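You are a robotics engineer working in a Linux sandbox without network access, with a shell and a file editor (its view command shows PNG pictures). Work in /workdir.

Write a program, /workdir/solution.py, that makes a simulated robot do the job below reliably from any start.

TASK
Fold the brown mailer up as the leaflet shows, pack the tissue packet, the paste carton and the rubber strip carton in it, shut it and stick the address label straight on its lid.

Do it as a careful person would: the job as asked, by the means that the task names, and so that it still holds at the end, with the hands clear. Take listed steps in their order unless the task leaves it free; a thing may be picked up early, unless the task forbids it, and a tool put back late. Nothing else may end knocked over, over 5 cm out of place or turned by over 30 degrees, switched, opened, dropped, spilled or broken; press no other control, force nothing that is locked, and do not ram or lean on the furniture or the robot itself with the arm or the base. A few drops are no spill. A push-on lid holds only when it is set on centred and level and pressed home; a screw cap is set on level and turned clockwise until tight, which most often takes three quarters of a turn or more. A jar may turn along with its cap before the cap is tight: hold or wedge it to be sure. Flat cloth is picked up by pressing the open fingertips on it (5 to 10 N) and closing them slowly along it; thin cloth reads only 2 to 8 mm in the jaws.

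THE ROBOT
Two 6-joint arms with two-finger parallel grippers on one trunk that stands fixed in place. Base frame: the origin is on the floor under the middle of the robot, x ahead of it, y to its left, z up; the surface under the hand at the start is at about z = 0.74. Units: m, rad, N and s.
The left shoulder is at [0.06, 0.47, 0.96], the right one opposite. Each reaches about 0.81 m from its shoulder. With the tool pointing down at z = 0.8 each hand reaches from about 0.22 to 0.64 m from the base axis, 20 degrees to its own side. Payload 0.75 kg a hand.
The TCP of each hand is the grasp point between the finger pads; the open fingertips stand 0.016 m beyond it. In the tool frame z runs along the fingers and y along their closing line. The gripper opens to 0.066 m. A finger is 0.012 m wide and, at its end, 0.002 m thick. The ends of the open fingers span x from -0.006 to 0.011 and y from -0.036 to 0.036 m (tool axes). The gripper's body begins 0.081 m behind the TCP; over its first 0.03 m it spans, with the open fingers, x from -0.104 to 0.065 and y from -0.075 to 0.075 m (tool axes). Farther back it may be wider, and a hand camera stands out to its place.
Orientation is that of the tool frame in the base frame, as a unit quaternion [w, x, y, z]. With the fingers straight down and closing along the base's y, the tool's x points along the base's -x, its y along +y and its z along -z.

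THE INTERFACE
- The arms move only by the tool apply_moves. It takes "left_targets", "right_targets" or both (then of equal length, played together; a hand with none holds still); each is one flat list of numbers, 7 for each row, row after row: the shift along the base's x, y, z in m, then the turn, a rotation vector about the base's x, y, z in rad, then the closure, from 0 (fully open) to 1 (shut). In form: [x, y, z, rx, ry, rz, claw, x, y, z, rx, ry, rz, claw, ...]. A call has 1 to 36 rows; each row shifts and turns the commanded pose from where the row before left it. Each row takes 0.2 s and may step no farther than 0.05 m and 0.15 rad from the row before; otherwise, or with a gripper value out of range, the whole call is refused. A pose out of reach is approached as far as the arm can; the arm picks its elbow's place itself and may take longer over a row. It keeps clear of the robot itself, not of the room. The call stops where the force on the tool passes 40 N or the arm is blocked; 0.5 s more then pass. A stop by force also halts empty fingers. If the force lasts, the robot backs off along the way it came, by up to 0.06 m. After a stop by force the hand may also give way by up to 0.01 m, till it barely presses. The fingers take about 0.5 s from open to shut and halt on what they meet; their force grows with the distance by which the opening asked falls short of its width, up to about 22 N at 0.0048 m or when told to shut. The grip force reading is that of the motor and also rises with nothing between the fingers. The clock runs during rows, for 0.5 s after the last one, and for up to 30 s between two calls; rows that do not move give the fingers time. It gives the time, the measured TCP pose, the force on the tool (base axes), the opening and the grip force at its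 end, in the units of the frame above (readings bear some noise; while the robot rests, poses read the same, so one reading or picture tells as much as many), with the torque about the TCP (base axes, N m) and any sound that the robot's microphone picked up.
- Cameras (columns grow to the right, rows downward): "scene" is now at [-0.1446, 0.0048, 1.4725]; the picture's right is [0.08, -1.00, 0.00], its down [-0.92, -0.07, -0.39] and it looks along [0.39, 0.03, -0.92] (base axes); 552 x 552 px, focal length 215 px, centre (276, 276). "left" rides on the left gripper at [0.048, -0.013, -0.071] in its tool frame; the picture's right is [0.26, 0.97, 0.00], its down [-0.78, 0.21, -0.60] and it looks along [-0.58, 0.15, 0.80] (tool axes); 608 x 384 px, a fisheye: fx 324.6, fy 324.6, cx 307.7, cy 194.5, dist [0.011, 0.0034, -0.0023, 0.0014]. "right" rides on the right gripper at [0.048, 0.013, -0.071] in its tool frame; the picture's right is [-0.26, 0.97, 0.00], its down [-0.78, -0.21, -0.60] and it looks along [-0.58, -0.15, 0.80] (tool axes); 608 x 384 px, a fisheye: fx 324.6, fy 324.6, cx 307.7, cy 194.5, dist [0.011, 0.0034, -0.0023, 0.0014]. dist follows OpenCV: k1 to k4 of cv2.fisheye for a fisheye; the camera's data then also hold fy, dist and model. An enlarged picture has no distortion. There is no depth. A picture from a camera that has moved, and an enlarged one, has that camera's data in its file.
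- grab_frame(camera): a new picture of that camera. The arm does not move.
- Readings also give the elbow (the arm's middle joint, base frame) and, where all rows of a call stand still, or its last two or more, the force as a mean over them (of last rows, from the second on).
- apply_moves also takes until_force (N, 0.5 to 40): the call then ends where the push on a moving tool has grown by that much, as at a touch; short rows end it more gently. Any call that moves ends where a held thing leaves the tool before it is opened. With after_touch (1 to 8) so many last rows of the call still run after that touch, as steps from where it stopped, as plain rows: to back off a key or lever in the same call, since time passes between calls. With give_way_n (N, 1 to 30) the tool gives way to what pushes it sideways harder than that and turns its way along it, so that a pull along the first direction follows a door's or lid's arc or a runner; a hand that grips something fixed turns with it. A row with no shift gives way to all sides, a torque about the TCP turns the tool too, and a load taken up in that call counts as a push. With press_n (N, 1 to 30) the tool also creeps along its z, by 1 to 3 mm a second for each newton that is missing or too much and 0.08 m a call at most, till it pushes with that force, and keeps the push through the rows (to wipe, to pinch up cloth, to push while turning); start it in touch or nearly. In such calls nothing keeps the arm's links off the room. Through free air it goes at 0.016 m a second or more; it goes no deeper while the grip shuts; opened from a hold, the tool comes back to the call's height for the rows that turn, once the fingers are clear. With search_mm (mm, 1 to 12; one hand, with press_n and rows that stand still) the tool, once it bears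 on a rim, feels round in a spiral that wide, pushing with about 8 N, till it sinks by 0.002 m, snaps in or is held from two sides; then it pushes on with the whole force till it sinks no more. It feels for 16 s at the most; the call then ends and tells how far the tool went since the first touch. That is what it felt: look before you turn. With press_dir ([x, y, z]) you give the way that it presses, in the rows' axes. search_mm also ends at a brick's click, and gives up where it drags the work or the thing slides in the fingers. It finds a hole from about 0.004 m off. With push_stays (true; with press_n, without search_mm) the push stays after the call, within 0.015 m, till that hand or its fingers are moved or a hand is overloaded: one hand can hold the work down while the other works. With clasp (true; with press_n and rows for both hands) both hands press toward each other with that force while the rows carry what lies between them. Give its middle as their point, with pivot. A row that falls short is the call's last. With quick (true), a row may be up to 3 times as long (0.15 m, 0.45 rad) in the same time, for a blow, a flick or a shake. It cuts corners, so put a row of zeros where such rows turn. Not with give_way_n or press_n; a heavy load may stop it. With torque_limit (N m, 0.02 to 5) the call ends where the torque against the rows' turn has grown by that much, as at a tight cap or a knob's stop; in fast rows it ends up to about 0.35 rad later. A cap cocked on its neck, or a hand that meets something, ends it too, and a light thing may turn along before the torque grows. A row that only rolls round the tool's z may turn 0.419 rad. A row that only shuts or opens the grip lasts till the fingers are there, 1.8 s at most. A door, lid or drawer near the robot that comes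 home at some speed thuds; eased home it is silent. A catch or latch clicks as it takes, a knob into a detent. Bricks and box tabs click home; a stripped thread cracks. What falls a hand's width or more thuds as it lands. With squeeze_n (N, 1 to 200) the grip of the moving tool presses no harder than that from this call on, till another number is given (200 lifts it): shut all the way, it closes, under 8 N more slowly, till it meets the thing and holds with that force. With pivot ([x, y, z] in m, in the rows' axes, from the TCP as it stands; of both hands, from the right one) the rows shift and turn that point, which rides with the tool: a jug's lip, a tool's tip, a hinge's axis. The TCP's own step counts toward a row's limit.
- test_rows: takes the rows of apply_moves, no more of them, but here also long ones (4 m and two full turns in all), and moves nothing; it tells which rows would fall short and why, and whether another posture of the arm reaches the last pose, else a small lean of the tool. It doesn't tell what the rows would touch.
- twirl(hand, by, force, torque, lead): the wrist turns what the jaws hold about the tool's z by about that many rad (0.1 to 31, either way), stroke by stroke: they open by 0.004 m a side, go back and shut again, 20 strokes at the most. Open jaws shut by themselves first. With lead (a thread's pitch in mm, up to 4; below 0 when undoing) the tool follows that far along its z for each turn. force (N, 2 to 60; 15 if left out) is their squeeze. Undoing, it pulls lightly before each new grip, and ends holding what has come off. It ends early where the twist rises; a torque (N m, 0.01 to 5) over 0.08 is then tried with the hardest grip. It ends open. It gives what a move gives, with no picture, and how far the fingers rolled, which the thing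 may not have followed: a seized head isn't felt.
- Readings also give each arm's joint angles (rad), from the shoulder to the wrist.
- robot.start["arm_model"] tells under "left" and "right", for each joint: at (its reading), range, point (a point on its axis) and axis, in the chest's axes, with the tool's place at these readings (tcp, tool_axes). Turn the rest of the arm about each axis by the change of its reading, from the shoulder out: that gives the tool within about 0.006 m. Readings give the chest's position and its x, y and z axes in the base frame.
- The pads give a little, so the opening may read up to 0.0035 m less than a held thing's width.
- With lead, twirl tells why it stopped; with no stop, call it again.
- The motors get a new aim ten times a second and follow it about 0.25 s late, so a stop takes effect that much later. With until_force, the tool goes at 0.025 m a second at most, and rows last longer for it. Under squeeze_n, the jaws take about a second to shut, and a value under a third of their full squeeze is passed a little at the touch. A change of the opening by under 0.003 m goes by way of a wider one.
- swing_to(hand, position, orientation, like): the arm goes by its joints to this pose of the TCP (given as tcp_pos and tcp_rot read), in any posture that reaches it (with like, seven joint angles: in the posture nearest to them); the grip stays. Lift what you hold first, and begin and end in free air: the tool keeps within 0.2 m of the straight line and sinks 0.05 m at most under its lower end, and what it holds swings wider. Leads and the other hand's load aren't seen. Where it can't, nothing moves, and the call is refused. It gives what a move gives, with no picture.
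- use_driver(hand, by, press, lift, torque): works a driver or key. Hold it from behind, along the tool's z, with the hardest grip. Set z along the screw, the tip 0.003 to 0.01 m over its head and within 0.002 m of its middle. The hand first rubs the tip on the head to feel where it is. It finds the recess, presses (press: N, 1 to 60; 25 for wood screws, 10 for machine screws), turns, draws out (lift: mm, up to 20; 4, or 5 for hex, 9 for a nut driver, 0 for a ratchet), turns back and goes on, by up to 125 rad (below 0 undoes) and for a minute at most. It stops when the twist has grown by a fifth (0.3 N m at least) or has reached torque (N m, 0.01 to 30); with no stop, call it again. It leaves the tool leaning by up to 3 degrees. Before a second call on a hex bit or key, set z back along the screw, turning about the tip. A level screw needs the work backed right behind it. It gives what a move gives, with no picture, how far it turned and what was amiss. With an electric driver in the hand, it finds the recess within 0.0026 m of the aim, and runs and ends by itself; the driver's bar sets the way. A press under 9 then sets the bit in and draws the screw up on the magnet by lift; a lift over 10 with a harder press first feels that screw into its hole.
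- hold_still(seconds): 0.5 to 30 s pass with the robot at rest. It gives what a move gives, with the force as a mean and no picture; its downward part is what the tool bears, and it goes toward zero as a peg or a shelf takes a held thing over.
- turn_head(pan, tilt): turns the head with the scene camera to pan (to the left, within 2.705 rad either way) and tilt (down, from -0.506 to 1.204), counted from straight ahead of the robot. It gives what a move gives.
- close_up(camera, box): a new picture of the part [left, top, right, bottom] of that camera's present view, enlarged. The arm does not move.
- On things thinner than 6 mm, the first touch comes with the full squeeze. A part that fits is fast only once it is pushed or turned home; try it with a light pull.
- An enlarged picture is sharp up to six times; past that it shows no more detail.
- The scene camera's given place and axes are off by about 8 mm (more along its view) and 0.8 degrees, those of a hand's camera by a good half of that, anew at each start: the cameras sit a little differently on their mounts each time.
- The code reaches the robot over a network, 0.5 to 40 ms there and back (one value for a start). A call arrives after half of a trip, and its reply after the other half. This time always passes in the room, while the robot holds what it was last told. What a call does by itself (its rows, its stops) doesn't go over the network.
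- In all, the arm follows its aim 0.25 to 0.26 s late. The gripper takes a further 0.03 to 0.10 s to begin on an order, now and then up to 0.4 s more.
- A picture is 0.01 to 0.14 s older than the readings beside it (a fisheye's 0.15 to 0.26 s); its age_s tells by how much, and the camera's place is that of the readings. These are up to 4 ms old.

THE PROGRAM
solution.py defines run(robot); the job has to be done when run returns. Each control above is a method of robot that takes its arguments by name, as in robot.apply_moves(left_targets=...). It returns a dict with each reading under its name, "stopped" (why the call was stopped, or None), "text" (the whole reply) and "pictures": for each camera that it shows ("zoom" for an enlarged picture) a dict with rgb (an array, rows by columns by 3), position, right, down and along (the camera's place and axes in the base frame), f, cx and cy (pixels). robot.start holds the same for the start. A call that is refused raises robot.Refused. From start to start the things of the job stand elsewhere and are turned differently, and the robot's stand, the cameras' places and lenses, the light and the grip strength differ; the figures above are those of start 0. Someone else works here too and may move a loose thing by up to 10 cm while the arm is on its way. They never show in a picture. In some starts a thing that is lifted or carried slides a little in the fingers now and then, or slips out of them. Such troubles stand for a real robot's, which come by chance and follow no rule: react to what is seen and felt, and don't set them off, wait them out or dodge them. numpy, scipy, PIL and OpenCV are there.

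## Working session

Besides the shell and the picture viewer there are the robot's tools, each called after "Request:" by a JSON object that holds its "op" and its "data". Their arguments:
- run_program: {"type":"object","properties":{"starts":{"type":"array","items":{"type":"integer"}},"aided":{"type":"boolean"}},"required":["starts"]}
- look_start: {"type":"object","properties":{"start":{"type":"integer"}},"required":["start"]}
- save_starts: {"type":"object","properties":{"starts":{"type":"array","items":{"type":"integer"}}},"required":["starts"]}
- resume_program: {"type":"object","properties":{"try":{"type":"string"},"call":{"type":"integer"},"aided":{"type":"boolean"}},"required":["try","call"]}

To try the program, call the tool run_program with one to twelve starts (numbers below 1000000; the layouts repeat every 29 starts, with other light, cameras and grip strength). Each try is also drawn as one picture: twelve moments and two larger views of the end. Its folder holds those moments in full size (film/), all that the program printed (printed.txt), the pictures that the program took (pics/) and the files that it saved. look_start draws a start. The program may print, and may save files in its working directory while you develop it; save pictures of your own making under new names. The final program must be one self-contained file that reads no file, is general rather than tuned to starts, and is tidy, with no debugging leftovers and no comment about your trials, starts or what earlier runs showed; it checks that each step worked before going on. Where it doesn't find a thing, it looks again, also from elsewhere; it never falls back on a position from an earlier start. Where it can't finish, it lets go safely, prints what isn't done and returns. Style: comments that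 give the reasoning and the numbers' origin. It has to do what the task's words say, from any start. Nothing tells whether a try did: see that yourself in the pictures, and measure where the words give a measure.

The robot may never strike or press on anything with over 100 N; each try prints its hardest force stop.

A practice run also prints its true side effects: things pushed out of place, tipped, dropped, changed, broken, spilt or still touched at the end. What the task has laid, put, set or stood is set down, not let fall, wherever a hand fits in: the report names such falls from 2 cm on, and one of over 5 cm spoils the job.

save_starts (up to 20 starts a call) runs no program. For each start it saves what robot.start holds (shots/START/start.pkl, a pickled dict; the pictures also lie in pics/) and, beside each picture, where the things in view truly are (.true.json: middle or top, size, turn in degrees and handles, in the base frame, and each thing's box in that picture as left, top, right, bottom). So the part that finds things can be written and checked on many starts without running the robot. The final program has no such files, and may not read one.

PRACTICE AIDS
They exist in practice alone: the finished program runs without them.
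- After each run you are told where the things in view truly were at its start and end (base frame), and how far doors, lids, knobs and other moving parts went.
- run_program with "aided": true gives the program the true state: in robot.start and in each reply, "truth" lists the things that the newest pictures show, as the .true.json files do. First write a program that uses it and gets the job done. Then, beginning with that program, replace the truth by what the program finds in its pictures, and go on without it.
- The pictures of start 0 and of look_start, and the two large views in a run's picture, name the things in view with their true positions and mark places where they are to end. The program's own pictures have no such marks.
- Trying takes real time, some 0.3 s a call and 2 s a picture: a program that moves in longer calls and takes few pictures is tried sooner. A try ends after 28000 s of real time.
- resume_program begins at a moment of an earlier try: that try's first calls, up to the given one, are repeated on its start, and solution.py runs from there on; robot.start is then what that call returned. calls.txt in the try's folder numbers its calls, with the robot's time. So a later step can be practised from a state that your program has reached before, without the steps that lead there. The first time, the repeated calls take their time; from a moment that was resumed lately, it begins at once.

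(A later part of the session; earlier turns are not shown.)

```bash
cd /workdir && ls && wc -l src/*.py dev/*.py
```

```text
__pycache__
build.sh
dev
last.sh
mont.py
my
pics
runs
shots
solution.py
src
start0
   377 src/a_motion.py
   183 src/b_vision.py
    60 src/c_mailer.py
   158 src/d_space.py
   162 src/e_calib.py
   191 src/f_fold.py
   173 src/g_sides.py
    95 src/h_pack.py
   114 src/i_lid.py
    60 src/j_label.py
    65 src/k_job.py
    15 dev/chk.py
    60 dev/dry.py
    23 dev/e1.py
    18 dev/e2.py
    16 dev/e3.py
    26 dev/e4.py
    20 dev/e5.py
     9 dev/e6.py
    88 dev/e7.py
     5 dev/e8.py
    67 dev/geo.py
   174 dev/harness.py
    33 dev/kin0.py
     5 dev/off.py
    61 dev/vis0.py
  2258 total
```

```bash
cd /workdir && cat src/a_motion.py src/b_vision.py
```

```text
from contextlib import suppress

import numpy as np
import cv2
from scipy.ndimage import map_coordinates
from scipy.optimize import least_squares
from scipy.spatial.transform import Rotation

MM = 1e-3
rad = np.radians
EX, EY, EZ = np.eye(3)


class Failed(Exception):
    """A step that could not be done; the text says which."""


class Blocked(Failed):
    """A hand met something; the step may be tried again after a new look."""


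def Rx(a):
    c, s = np.cos(a), np.sin(a)
    return np.array([[1, 0, 0], [0, c, -s], [0, s, c]])


def Ry(a):
    c, s = np.cos(a), np.sin(a)
    return np.array([[c, 0, s], [0, 1, 0], [-s, 0, c]])


def Rz(a):
    c, s = np.cos(a), np.sin(a)
    return np.array([[c, -s, 0], [s, c, 0], [0, 0, 1]])


def rotvec(R):
    return Rotation.from_matrix(R).as_rotvec()


def turn(v):
    return cv2.Rodrigues(np.asarray(v, float))[0]


def unit(v):
    v = np.asarray(v, float)
    return v / np.linalg.norm(v)


def wrap(a):
    return (a + np.pi) % (2 * np.pi) - np.pi


def aim(z, y):
    """Tool axes with the fingers along z, closing along y as nearly as can be."""
    z = unit(z)
    y = unit(np.asarray(y, float) - z * np.dot(y, z))
    return np.column_stack([np.cross(y, z), y, z])


def point(z, top):
    """Tool axes with the fingers along z and the bulky camera bracket (-x) toward `top`."""
    return aim(z, np.cross(top, z))


# ---------------------------------------------------------------- the arms

DOWN = np.diag([-1.0, 1.0, -1.0])
# Link lengths, from robot.start["arm_model"].
UPPER, UPPER_LEAN, FORE, HAND = np.hypot(0.06, 0.3), np.arctan2(0.06, 0.3), 0.2997, 0.1997
WRIST_TO_TOOL = np.array([[0, 0, 1.0], [0, 1, 0], [-1, 0, 0]])
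JOINT_LOW = np.array([-3.0, -1.75, 0.30, -2.9, -1.76, -2.9])
JOINT_HIGH = np.array([3.0, 1.16, 3.0, 2.9, 2.12, 2.9])
OPENING = 0.066
# Middle of the shut fingers' end, in tool axes. All hand paths are paths of this point.
TIP = np.array([3.5, 0, 16]) * MM
# From slow sweeps: how far each joint's aim leads it per N m of torque read, the middle of the
# torque readings between which it sticks, and the lead that its friction takes (rad). At the
# shoulder that is 20 mm of dead way in height each time it reverses.
GIVE = np.array([7.5, 8.0, 3.9, 20, 12, 20]) * 1e-3
MID_TORQUE = np.array([0, 0.75, 0.15, 0, 0, 0])
WIND_UP = np.array([3.0, 20, 6.5, 2, 4.2, 1.5]) * 1e-3
ROW_TIME = 0.2
# Corners of the gripper's rail, camera bracket and wrist (tool axes). By test_rows they must stay
# ahead of x = 0.177 wherever they are lower than the top of the robot's own platform.
BULK = np.array([[x, y * s, z] for s in (1, -1) for x, y, z in (
    (-20, 75, -74), (17, 75, -74), (-20, 75, -97), (17, 75, -97), (-36, 60, -96), (29, 60, -96), (-105, 21, -96),
    (-115, 21, -118), (-73, 21, -137), (-22, 33, -135), (22, 33, -135), (-22, 33, -180), (22, 33, -180))]) * MM
PLATFORM_X, PLATFORM_Z = 0.177, 0.9


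def leaning(side, out, toward=0, roll=0):
    """Tool axes with the hand leaning `out` to that side and `toward` the robot, rolled first (degrees)."""
    return Rx(rad(-out * side)) @ Ry(rad(-toward)) @ Rz(rad(roll * side)) @ DOWN


def side_on(side, ahead, pitch):
    """Tool axes from that side, bracket up: pointing inward, `ahead` of that and `pitch` down (degrees)."""
    a, p = rad(ahead), rad(pitch)
    return point([np.cos(p) * np.sin(a), -side * np.cos(p) * np.cos(a), -np.sin(p)], EZ)


def corner_drop(axes):
    """How far (mm) the lowest corner of a 10 by 2 mm fingertip lies under its middle."""
    return abs(axes[2, 0]) * 5 + abs(axes[2, 1]) * 2


def finger(axes, gap, toward):
    """From the point between the fingertips to the inner edge of the one that lies more `toward`."""
    return axes[:, 1] * gap / 2 * np.sign(axes[:, 1] @ toward)


def shoulder(side):
    return np.array([0.06, 0.47 * side, 0.96])


def forward(side, q):
    """TCP, tool axes, and the axis and a point of each joint."""
    S = shoulder(side)
    R1 = Rz(q[0])
    E = S + R1 @ Ry(q[1]) @ [0.06, 0, 0.3]
    R3 = R1 @ Ry(q[1] + q[2] - np.pi / 2)
    W = E + R3[:, 0] * FORE
    R4 = R3 @ Rx(q[3])
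    R5 = R4 @ Ry(q[4])
    R6 = R5 @ Rx(q[5])
    axes = np.array([EZ, R1[:, 1], R1[:, 1], R3[:, 0], R4[:, 1], R5[:, 0]])
    return W + R6[:, 0] * HAND, R6 @ WRIST_TO_TOOL, axes, np.array([S, S, E, W, W, W])


def inverse(side, tcp, R, near=None):
    """Joint angles for a TCP pose, on the wrist's branch nearest to `near`; None out of reach."""
    w = tcp - R[:, 2] * HAND - shoulder(side)
    d = np.linalg.norm(w)
    if not 0.05 < d < UPPER + FORE:
        return None
    q1 = np.arctan2(w[1], w[0])
    q2 = (np.arctan2(np.hypot(w[0], w[1]), w[2]) - UPPER_LEAN
          - np.arccos((UPPER**2 + d * d - FORE**2) / (2 * UPPER * d)))
    q3 = np.pi + UPPER_LEAN - np.arccos((UPPER**2 + FORE**2 - d * d) / (2 * UPPER * FORE))
    M = (Rz(q1) @ Ry(q2 + q3 - np.pi / 2)).T @ R @ WRIST_TO_TOOL.T
    q4, q5, q6 = np.arctan2(M[1, 0], -M[2, 0]), np.arccos(np.clip(M[0, 0], -1, 1)), np.arctan2(M[0, 1], M[0, 2])
    q = np.array([q1, q2, q3, q4, q5, q6])
    if near is None:
        return q
    flipped = np.array([q1, q2, q3, q4 + np.pi, -q5, q6 + np.pi])
    return min((near + wrap(q - near), near + wrap(flipped - near)), key=lambda v: abs(v - near).sum())


def sag(side, q):
    """Lead that the arm's own weight takes at each joint (masses and rates fitted to readings)."""
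    _, R, axes, at = forward(side, q)
    masses = ((0.8, 0.3 * at[1] + 0.7 * at[2], 2), (0.73, 0.45 * at[2] + 0.55 * at[3], 4),
              (0.75, at[3] + R @ [-0.019, 0, 0.095], 6))
    load = sum(m * 9.81 * np.cross(axes, p - at)[:, 2] * (np.arange(6) < n) for m, p, n in masses)
    return load * np.array([0, 3.6, 2.5, 10, 5, 0]) * 1e-3


class Arm:
    """One arm: its readings, their calibration, and the pose it was last sent to."""

    def __init__(self, name, reply):
        self.name, self.side = name, 1 if name == "left" else -1
        self.offset = np.zeros(6)      # true joint angles less the read ones
        self.sense = np.zeros(6)       # way each joint last turned, -1 to 1
        self.mount = None              # the camera's true place and axes in the tool frame
        self.read(reply)
        self.gap = min(self.width, OPENING)
        # Per joint: a constant part of its aim's lead and its wind-up, learnt from each free move.
        self.lead = np.column_stack([np.zeros(6), WIND_UP])
        self.doubt = np.array([np.diag([0.003, 0.2 * w]) ** 2 for w in WIND_UP])
        self.learnt_at = self.q.copy()
        self.find_aim()
        self.let_be()

    def read(self, reply):
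        get = lambda key: np.array(reply[f"{self.name}_{key}"], float)
        q = get("joint angles")[[0, 1, 3, 4, 5, 6]] * ([-1, 1, 1, -1, 1, -1] if self.side > 0 else 1)
        # The TCP is read finer than the joints, so it refines the three large joints.
        tcp, _, axes, points = forward(self.side, q)
        q[:3] += np.linalg.lstsq(np.cross(axes[:3], tcp - points[:3]).T, get("tcp_pos") - tcp, rcond=0.1)[0]
        self.q, self.width = q, float(get("width"))
        force = get("mean force" if f"{self.name}_mean force" in reply else "wrist_force")
        # The force reading stands for the large joints' torques, the moment for the wrist's.
        self.torque = np.r_[np.cross(axes[:3], points[3] - points[:3]) @ force, axes[3:] @ get("moment")]
        self.force = force

    def pose(self):
        """Where the fingertip truly is, and the tool's axes."""
        tcp, R = forward(self.side, self.q + self.offset)[:2]
        return tcp + R @ TIP, R

    def let_be(self):
        """Take the present pose as the goal, which ends any push."""
        self.goal, self.goal_axes = self.pose()
        self.goal_q, self.loaded_q, self.push = self.q.copy(), self.q.copy(), np.zeros(3)

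    def joints(self, tip, R, near=None):
        """Readings that put the fingertip at this pose; None if the arm can't take them."""
        q = inverse(self.side, tip - R @ TIP, R, None if near is None else near + self.offset)
        if q is None:
            return None
        q = q - self.offset
        return q if np.all(q > JOINT_LOW) and np.all(q < JOINT_HIGH) else None

    def ease(self, tip, R):
        """How well the arm takes this pose (rad to spare): under 0 it can't, from 0.35 on it works well.

        A straight wrist is to be shunned like a joint's limit: there the rolls swing wildly. So is
        a straight elbow, with which the joints' friction reads as a force large enough to stop the robot.
        """
        q = self.joints(tip, R)
        bulk = tip + (BULK - TIP) @ R.T
        room = np.maximum(bulk[:, 0] - PLATFORM_X, bulk[:, 2] - PLATFORM_Z).min()
        return -1 if q is None else min(q[4], q[2] - 0.3, (q - JOINT_LOW).min() + 0.25, (JOINT_HIGH - q).min() + 0.25, room * 60)

    def choose(self, choices, poses):
        """The first of the choices whose poses(choice) the arm takes well, or else the best."""
        rated = [(min(0.35, *(self.ease(*pose) for pose in poses(choice))), -k) for k, choice in enumerate(choices)]
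        return choices[-max(rated)[1]]

    def error(self):
        """From the fingertip to its goal; against a thing this is the push, about 1 N a mm."""
        return self.goal - self.pose()[0]

    def yields(self, q):
        """How far each joint gives way for each newton at the fingertip."""
        tcp, R, axes, points = forward(self.side, q)
        return GIVE[:, None] * np.cross(axes, tcp + R @ TIP - points)

    def felt(self):
        """The fingertip's push, from how far the joints trail their goals; good to about 2 N."""
        trust = np.array([1, 0.5, 1, 1, 1, 0.3])
        return np.linalg.lstsq(self.yields(self.q) * trust[:, None], (self.loaded_q - self.q) * trust, rcond=None)[0]

    def find_aim(self):
        """The pose that the motors aim at, from the torques: at the start, and after a stop."""
        self.aim = forward(self.side, self.q + sag(self.side, self.q) + self.lead[:, 0]
                           - (self.torque - MID_TORQUE) * GIVE)[:2]
        self.doubt[:, 0, 0] += 0.002**2

    def learn(self):
        """Kalman step on the leads, from how far a free move ended off its goal."""
        travel = abs(self.q - self.learnt_at).sum()
        self.learnt_at = self.q.copy()
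        for j in range(6):
            P = self.doubt[j] + np.diag([0.001 + 0.003 * min(travel, 1), 0.02 * WIND_UP[j]]) ** 2
            h = np.array([1, self.sense[j]])
            gain = P @ h / (h @ P @ h + 0.0007**2)
            self.lead[j] += gain * np.clip(self.goal_q[j] - self.q[j], -0.02, 0.02)
            self.lead[j, 1] = np.clip(self.lead[j, 1], 0.3 * WIND_UP[j], 2 * WIND_UP[j])
            self.doubt[j] = P - np.outer(gain, h @ P)

    def rows(self, path):
        """Rows for apply_moves that take the true fingertip along (tip, axes, gap, push) steps.

        Each joint is aimed past its goal by the lead that weight, friction and the push take.
        """
        tcp, R = self.aim
        rows = []
        for tip, axes, gap, push in path:
            q = self.joints(tip, axes, self.goal_q)
            if q is None:
                raise Failed(f"the {self.name} hand can't reach {np.round(tip, 3)}")
            loaded = q + self.yields(q) @ push
            self.sense = np.clip(self.sense + (loaded - self.loaded_q) / 0.001, -1, 1)
            tcp2, R2 = forward(self.side, loaded + sag(self.side, q) + self.lead[:, 0] + self.sense * self.lead[:, 1])[:2]
            # A row's limits are 0.05 m and 0.15 rad; what is over goes into the next row.
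            shift, spin = tcp2 - tcp, rotvec(R2 @ R.T)
            shift = np.round(shift * min(1, 0.049 / max(np.linalg.norm(shift), 1e-9)), 4)
            spin = np.round(spin * min(1, 0.148 / max(np.linalg.norm(spin), 1e-9)), 3)
            tcp, R = tcp + shift, turn(spin) @ R
            rows += [*shift, *spin, float(np.clip(1 - gap / OPENING, 0, 1))]
            self.goal, self.goal_axes, self.goal_q, self.gap = np.array(tip), axes, q, gap
            self.loaded_q, self.push = loaded, push
        self.aim = tcp, R
        return [float(v) for v in rows]


class Path(list):
    """Steps of one row each, built on from an arm's goal."""

    def __init__(self, arm):
        super().__init__()
        self.arm, self.end = arm, (arm.goal, arm.goal_axes, arm.gap, arm.push)

    def to(self, tip=None, axes=None, gap=None, push=None, speed=0.12, steps=None):
        p0, R0, g0, f0 = self.end
        f1 = f0 if push is None else np.zeros(3) + push
        p1 = p0 if tip is None else np.asarray(tip, float)
        spin = np.zeros(3) if axes is None else rotvec(axes @ R0.T)
        g1 = g0 if gap is None else gap
        n = steps or int(max(1, np.ceil(np.linalg.norm(p1 - p0) / (speed * ROW_TIME)),
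                             np.ceil(np.linalg.norm(spin) / min(0.11, speed)), np.ceil(abs(g1 - g0) / 0.02),
                             np.ceil(np.linalg.norm(f1 - f0) / 3)))
        for k in np.arange(1, n + 1) / n:
            self.append((p0 + (p1 - p0) * k, turn(spin * k) @ R0, g0 + (g1 - g0) * k, f0 + (f1 - f0) * k))
        self.end = self[-1]
        return self

    def by(self, shift, **how):
        return self.to(self.end[0] + shift, **how)

    def wait(self, steps):
        self.extend([self.end] * steps)
        return self


class Rig:
    """The robot's calls, with both arms kept up to date."""

    def __init__(self, robot):
        self.robot = robot
        self.left, self.right = Arm("left", robot.start), Arm("right", robot.start)
        self.arms = (self.left, self.right)
        self.stopped, self.clicks = None, 0

    def take(self, reply):
        for arm in self.arms:
            arm.read(reply)
        self.stopped, self.text = reply["stopped"], reply["text"]
        self.clicks += "click" in self.text

    def play(self, *paths, free=False, **options):
        """Run paths side by side; `free` if they end in free air."""
        n = max(len(p) for p in paths)
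        for path in paths:
            path.wait(n - len(path))
        # 33 rows and three still ones, which let the arm come to rest and give a mean force.
        for k in range(0, n, 33):
            targets = {}
            for path in paths:
                rows = path.arm.rows(path[k:k + 33])
                targets[path.arm.name + "_targets"] = rows + [0, 0, 0, 0, 0, 0, rows[-1]] * 3
            self.take(self.robot.apply_moves(**targets, **options))
            if self.stopped:
                for path in paths:
                    path.arm.find_aim()
                    path.arm.let_be()
                raise Blocked(self.stopped)
            for path in paths:
                if f"{path.arm.name} hand out of reach" in self.text:
                    path.arm.find_aim()
        for path in paths if free else ():
            path.arm.learn()

    def settle(self, *arms, within=1.0 * MM):
        """In free air, take out what is left between the fingertips and their goals.

        False if a hand stays well off: then it has met something, and what it learnt is void.
        """
        learnt = [arm.lead.copy() for arm in arms]
        for _ in range(3):
            off = [arm for arm in arms if np.linalg.norm(arm.error()) > within]
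            if not off:
                break
            for arm in off:
                # A joint within an encoder's step (1.5 mrad) of its goal is left as it is.
                miss = arm.goal_q - arm.q
                arm.sense = np.where(abs(miss) > 0.0008, np.sign(miss), 0.7 * arm.sense)
            self.play(*[Path(arm).wait(1) for arm in off], free=True)
        if all(np.linalg.norm(arm.error()) < within + 4 * MM for arm in arms):
            return True
        for arm, lead in zip(arms, learnt):
            arm.lead = lead
        return False

    def go(self, *paths, **how):
        """Run paths that end in free air, and settle there."""
        self.play(*paths, free=True)
        if not self.settle(*[p.arm for p in paths], **how):
            raise Blocked("a hand met something on its way")

    def picture(self, camera, box=None):
        if box is None:
            return View(self.robot.grab_frame(camera=camera)["pictures"][camera])
        return View(self.robot.close_up(camera=camera, box=[int(v) for v in box])["pictures"]["zoom"])


# ---------------------------------------------------------------- pictures

class View:
    """A picture with its camera's place and axes (columns: right, down, along)."""

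    def __init__(self, data):
        self.rgb = np.asarray(data["rgb"])
        self.place = np.array(data["position"], float)
        self.axes = Rotation.from_matrix(np.array([data["right"], data["down"], data["along"]]).T).as_matrix()
        self.f = np.array([data["f"], data.get("fy", data["f"])])
        self.centre = np.array([data["cx"], data["cy"]]) - 0.5
        self.dist = data.get("dist")
        self.size = np.array(self.rgb.shape[1::-1])
        self.smooth = cv2.GaussianBlur(self.rgb.astype(np.float32), (0, 0), 0.7)

    def project(self, points, nudge=None):
        """Pixels of points; `nudge` shifts and turns the camera first."""
        place, axes = self.place, self.axes
        if nudge is not None:
            place, axes = place + nudge[:3], turn(nudge[3:6]) @ axes
        P = (points - place) @ axes
        if self.dist is None:
            scale = 1 / np.maximum(P[..., 2], 1e-3)
        else:
            r = np.maximum(np.hypot(P[..., 0], P[..., 1]), 1e-9)
            angle = np.arctan2(r, P[..., 2])
            scale = angle * np.polyval([*self.dist[::-1], 1], angle**2) / r
        return P[..., :2] * scale[..., None] * self.f + self.centre

    def shift(self, nudge):
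        self.place, self.axes = self.place + nudge[:3], turn(nudge[3:6]) @ self.axes

    def holds(self, pixels):
        return np.all((pixels > 1) & (pixels < self.size - 2), axis=-1)

    def colours(self, pixels):
        at = [pixels[..., 1], pixels[..., 0]]
        return np.stack([map_coordinates(self.smooth[..., c], at, order=1, mode="nearest") for c in range(3)], -1)

    def find_edges(self, points, along, inner, reach, strength):
        """Seek each model edge point up to `reach` pixels across its edge.

        `inner` holds points on the thing's side of the edge. strength(far in, in, out, far out)
        rates a place by the colours beside it. Gives: found, pixel, outward normal.
        """
        at = self.project(points)
        tangent = self.project(points + along * 1e-4) - at
        normal = tangent[:, ::-1] * [1, -1] / np.maximum(np.linalg.norm(tangent, axis=1), 1e-9)[:, None]
        normal *= np.sign(np.sum((at - self.project(inner)) * normal, axis=1))[:, None]
        s = np.arange(-reach - 2.5, reach + 2.6, 0.5)
        line = at[:, None] + normal[:, None] * s[:, None]
        c = self.colours(line)
        score = strength(c[:, :-10], c[:, 4:-6], c[:, 6:-4], c[:, 10:]) * self.holds(line[:, 5:-5])
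        k = np.clip(score.argmax(1), 1, score.shape[1] - 2)
        a, b, d = (score[np.arange(len(k)), k + j] for j in (-1, 0, 1))
        peak = s[5:-5][k] + 0.5 * np.clip(0.5 * (a - d) / np.minimum(a - 2 * b + d, -1e-6), -1, 1)
        return b > 6, at + normal * peak[:, None], normal


def redness(c):
    """About 0.12 on card and on the wooden table, -0.15 on the green mat, under any of the lights."""
    return (c[..., 0] - c[..., 1]) / (c[..., 0] + c[..., 1] + 30)


def card_on_mat(far_in, inside, outside, far_out):
    return (inside[..., 0] - outside[..., 0]) * (redness(far_in) > 0.04) * (redness(far_out) < -0.04)


def dark_on_light(far_in, inside, outside, far_out):
    return (outside.max(-1) - inside.max(-1)) * (far_in.max(-1) < 0.6 * far_out.max(-1)) * (far_out.max(-1) > 90)


def robust_fit(residuals, spread, scale, start=None, pull=None):
    """Gauss-Newton with outliers damped beyond `scale` and a prior of this spread about `pull`.

    Gives the unknowns, the residuals, and the information matrix of the data alone.
    """
    spread = np.asarray(spread, float)
    x = np.zeros(len(spread)) if start is None else np.array(start, float)
    pull = np.zeros(len(spread)) if pull is None else pull
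    for _ in range(4):
        r = residuals(x)
        J = np.column_stack([(residuals(x + d) - r) / 1e-6 for d in np.eye(len(x)) * 1e-6])
        JW = J.T / (1 + (r / scale) ** 2)
        x = x - np.linalg.solve(JW @ J + np.diag(spread**-2), JW @ r + (x - pull) / spread**2)
    return x, residuals(x), JW @ J


def fit_camera(view, points, along, inner, strength, reaches, spread):
    """Move the view's camera until the model's edges lie on the picture's.

    Gives the number of edge points that agree within a pixel, and the information matrix.
    """
    moved = np.zeros(6)
    for reach in reaches:
        found, at, normal = view.find_edges(points, along, inner, reach, strength)
        if found.sum() < 12:
            return 0, None
        across = lambda x: np.sum((view.project(points[found], x) - at[found]) * normal[found], axis=1)
        x, r, information = robust_fit(across, spread, max(0.7, reach / 4), pull=-moved)
        view.shift(x)
        moved += x
    return int(np.sum(abs(r) < 1)), information


# ---------------------------------------------------------------- the flat blank

MAT_Z = 0.749
CARD = 2.6     # mm
# Left half of the blank's outline in mm from the floor panel's middle, measured in rectified
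# pictures, in pieces that run with the card on their right. The last two are the slot's sides.
OUTLINE = [
    [(-102.9, 90), (-102, 108), (-87.3, 133.1), (-54.2, 133.1)],
    [(-48.8, 128), (-48.8, 151)],
    [(-44.8, 153), (-41.8, 213.7), (-10, 213.7)],
    [(10, 213.7), (41.8, 213.7), (44.8, 153)],
    [(48.8, 151), (48.8, 128)],
    [(54.2, 133.1), (87.3, 133.1), (102, 108), (102.9, 90)],
    [(110, 92), (115.5, 103), (122, 110.9), (131, 119.3), (147.2, 130.7), (173.2, 130.7), (190.3, 82)],
    [(197, 77.4), (226, 77.4)],
    [(-11, 84.3), (11, 84.3)],
    [(11, 88.9), (-11, 88.9)]]


class Frame:
    """A frame that lies on the mat; its own coordinates are in mm, z up from the mat."""

    def __init__(self, x, y, yaw=0.0):
        self.origin, self.yaw, self.axes = np.array([x, y, MAT_Z]), yaw, Rz(yaw)

    def __call__(self, *xyz):
        local = np.asarray(xyz[0] if len(xyz) == 1 else xyz, float)
        return self.origin + local @ self.axes.T * MM

    def local(self, points):
        return (points - self.origin) @ self.axes / MM


def outline_edges(frame):
    """Points every 3 mm on the flat blank's upper edge, their tangents, and points just inside."""
    rows = []
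    for piece in OUTLINE:
        for a, b in zip(np.array(piece), np.array(piece[1:])):
            length, t = np.linalg.norm(b - a), unit(b - a)
            for s in np.linspace(2.5, length - 2.5, max(1, int((length - 4) / 3))):
                p = a + t * s
                rows.append([[*p, CARD], [*(p + t), CARD], [p[0] + t[1], p[1] - t[0], CARD]])
    rows = frame(np.concatenate([rows, np.array(rows) * [1, -1, 1]]))
    return rows[:, 0], (rows[:, 1] - rows[:, 0]) / MM, rows[:, 2]


def outline_match(view, frame, margin, nudges):
    """For each nudge of the camera, how much card lies inside the outline and mat outside it."""
    points, _, inner = (v[::3] for v in outline_edges(frame))
    red = redness(view.smooth)
    kind = (red > 0.04) * 1.0 - (red < -0.04)
    scores = []
    for nudge in nudges:
        total = 0
        for sign in (1, -1):
            at = view.project(points + (inner - points) * margin * sign, nudge)
            at = at[view.holds(at)].round().astype(int)
            total += sign * kind[at[:, 1], at[:, 0]].sum()
        scores.append(total)
    return np.array(scores)


def finger_edges(gap):
    """Points on the outlines of both fingers as their camera sees them, in tool axes.

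    The tip's corners and the edges' slopes were triangulated from pictures at several openings.
    """
    rows = []
    for s in (1, -1):
        y = gap / 2
        for start, way, lengths in (((8.4 * MM, y, 16 * MM), (-1, 0, 0), np.linspace(1.5, 8.3, 8)),
                                    ((-1.4 * MM, y, 16 * MM), (-0.356, 0.098, -1), np.linspace(2, 35, 16)),
                                    ((8.4 * MM, y + 2 * MM, 16 * MM), (0.203, 0.429, -1), np.linspace(2, 30, 16))):
            for length in lengths * MM:
                rows.append(np.array([start + np.array(way) * length, unit(way), (2 * MM, y + 4 * MM, -5 * MM)]) * [1, s, 1])
    return tuple(np.array(rows).transpose(1, 0, 2))
```

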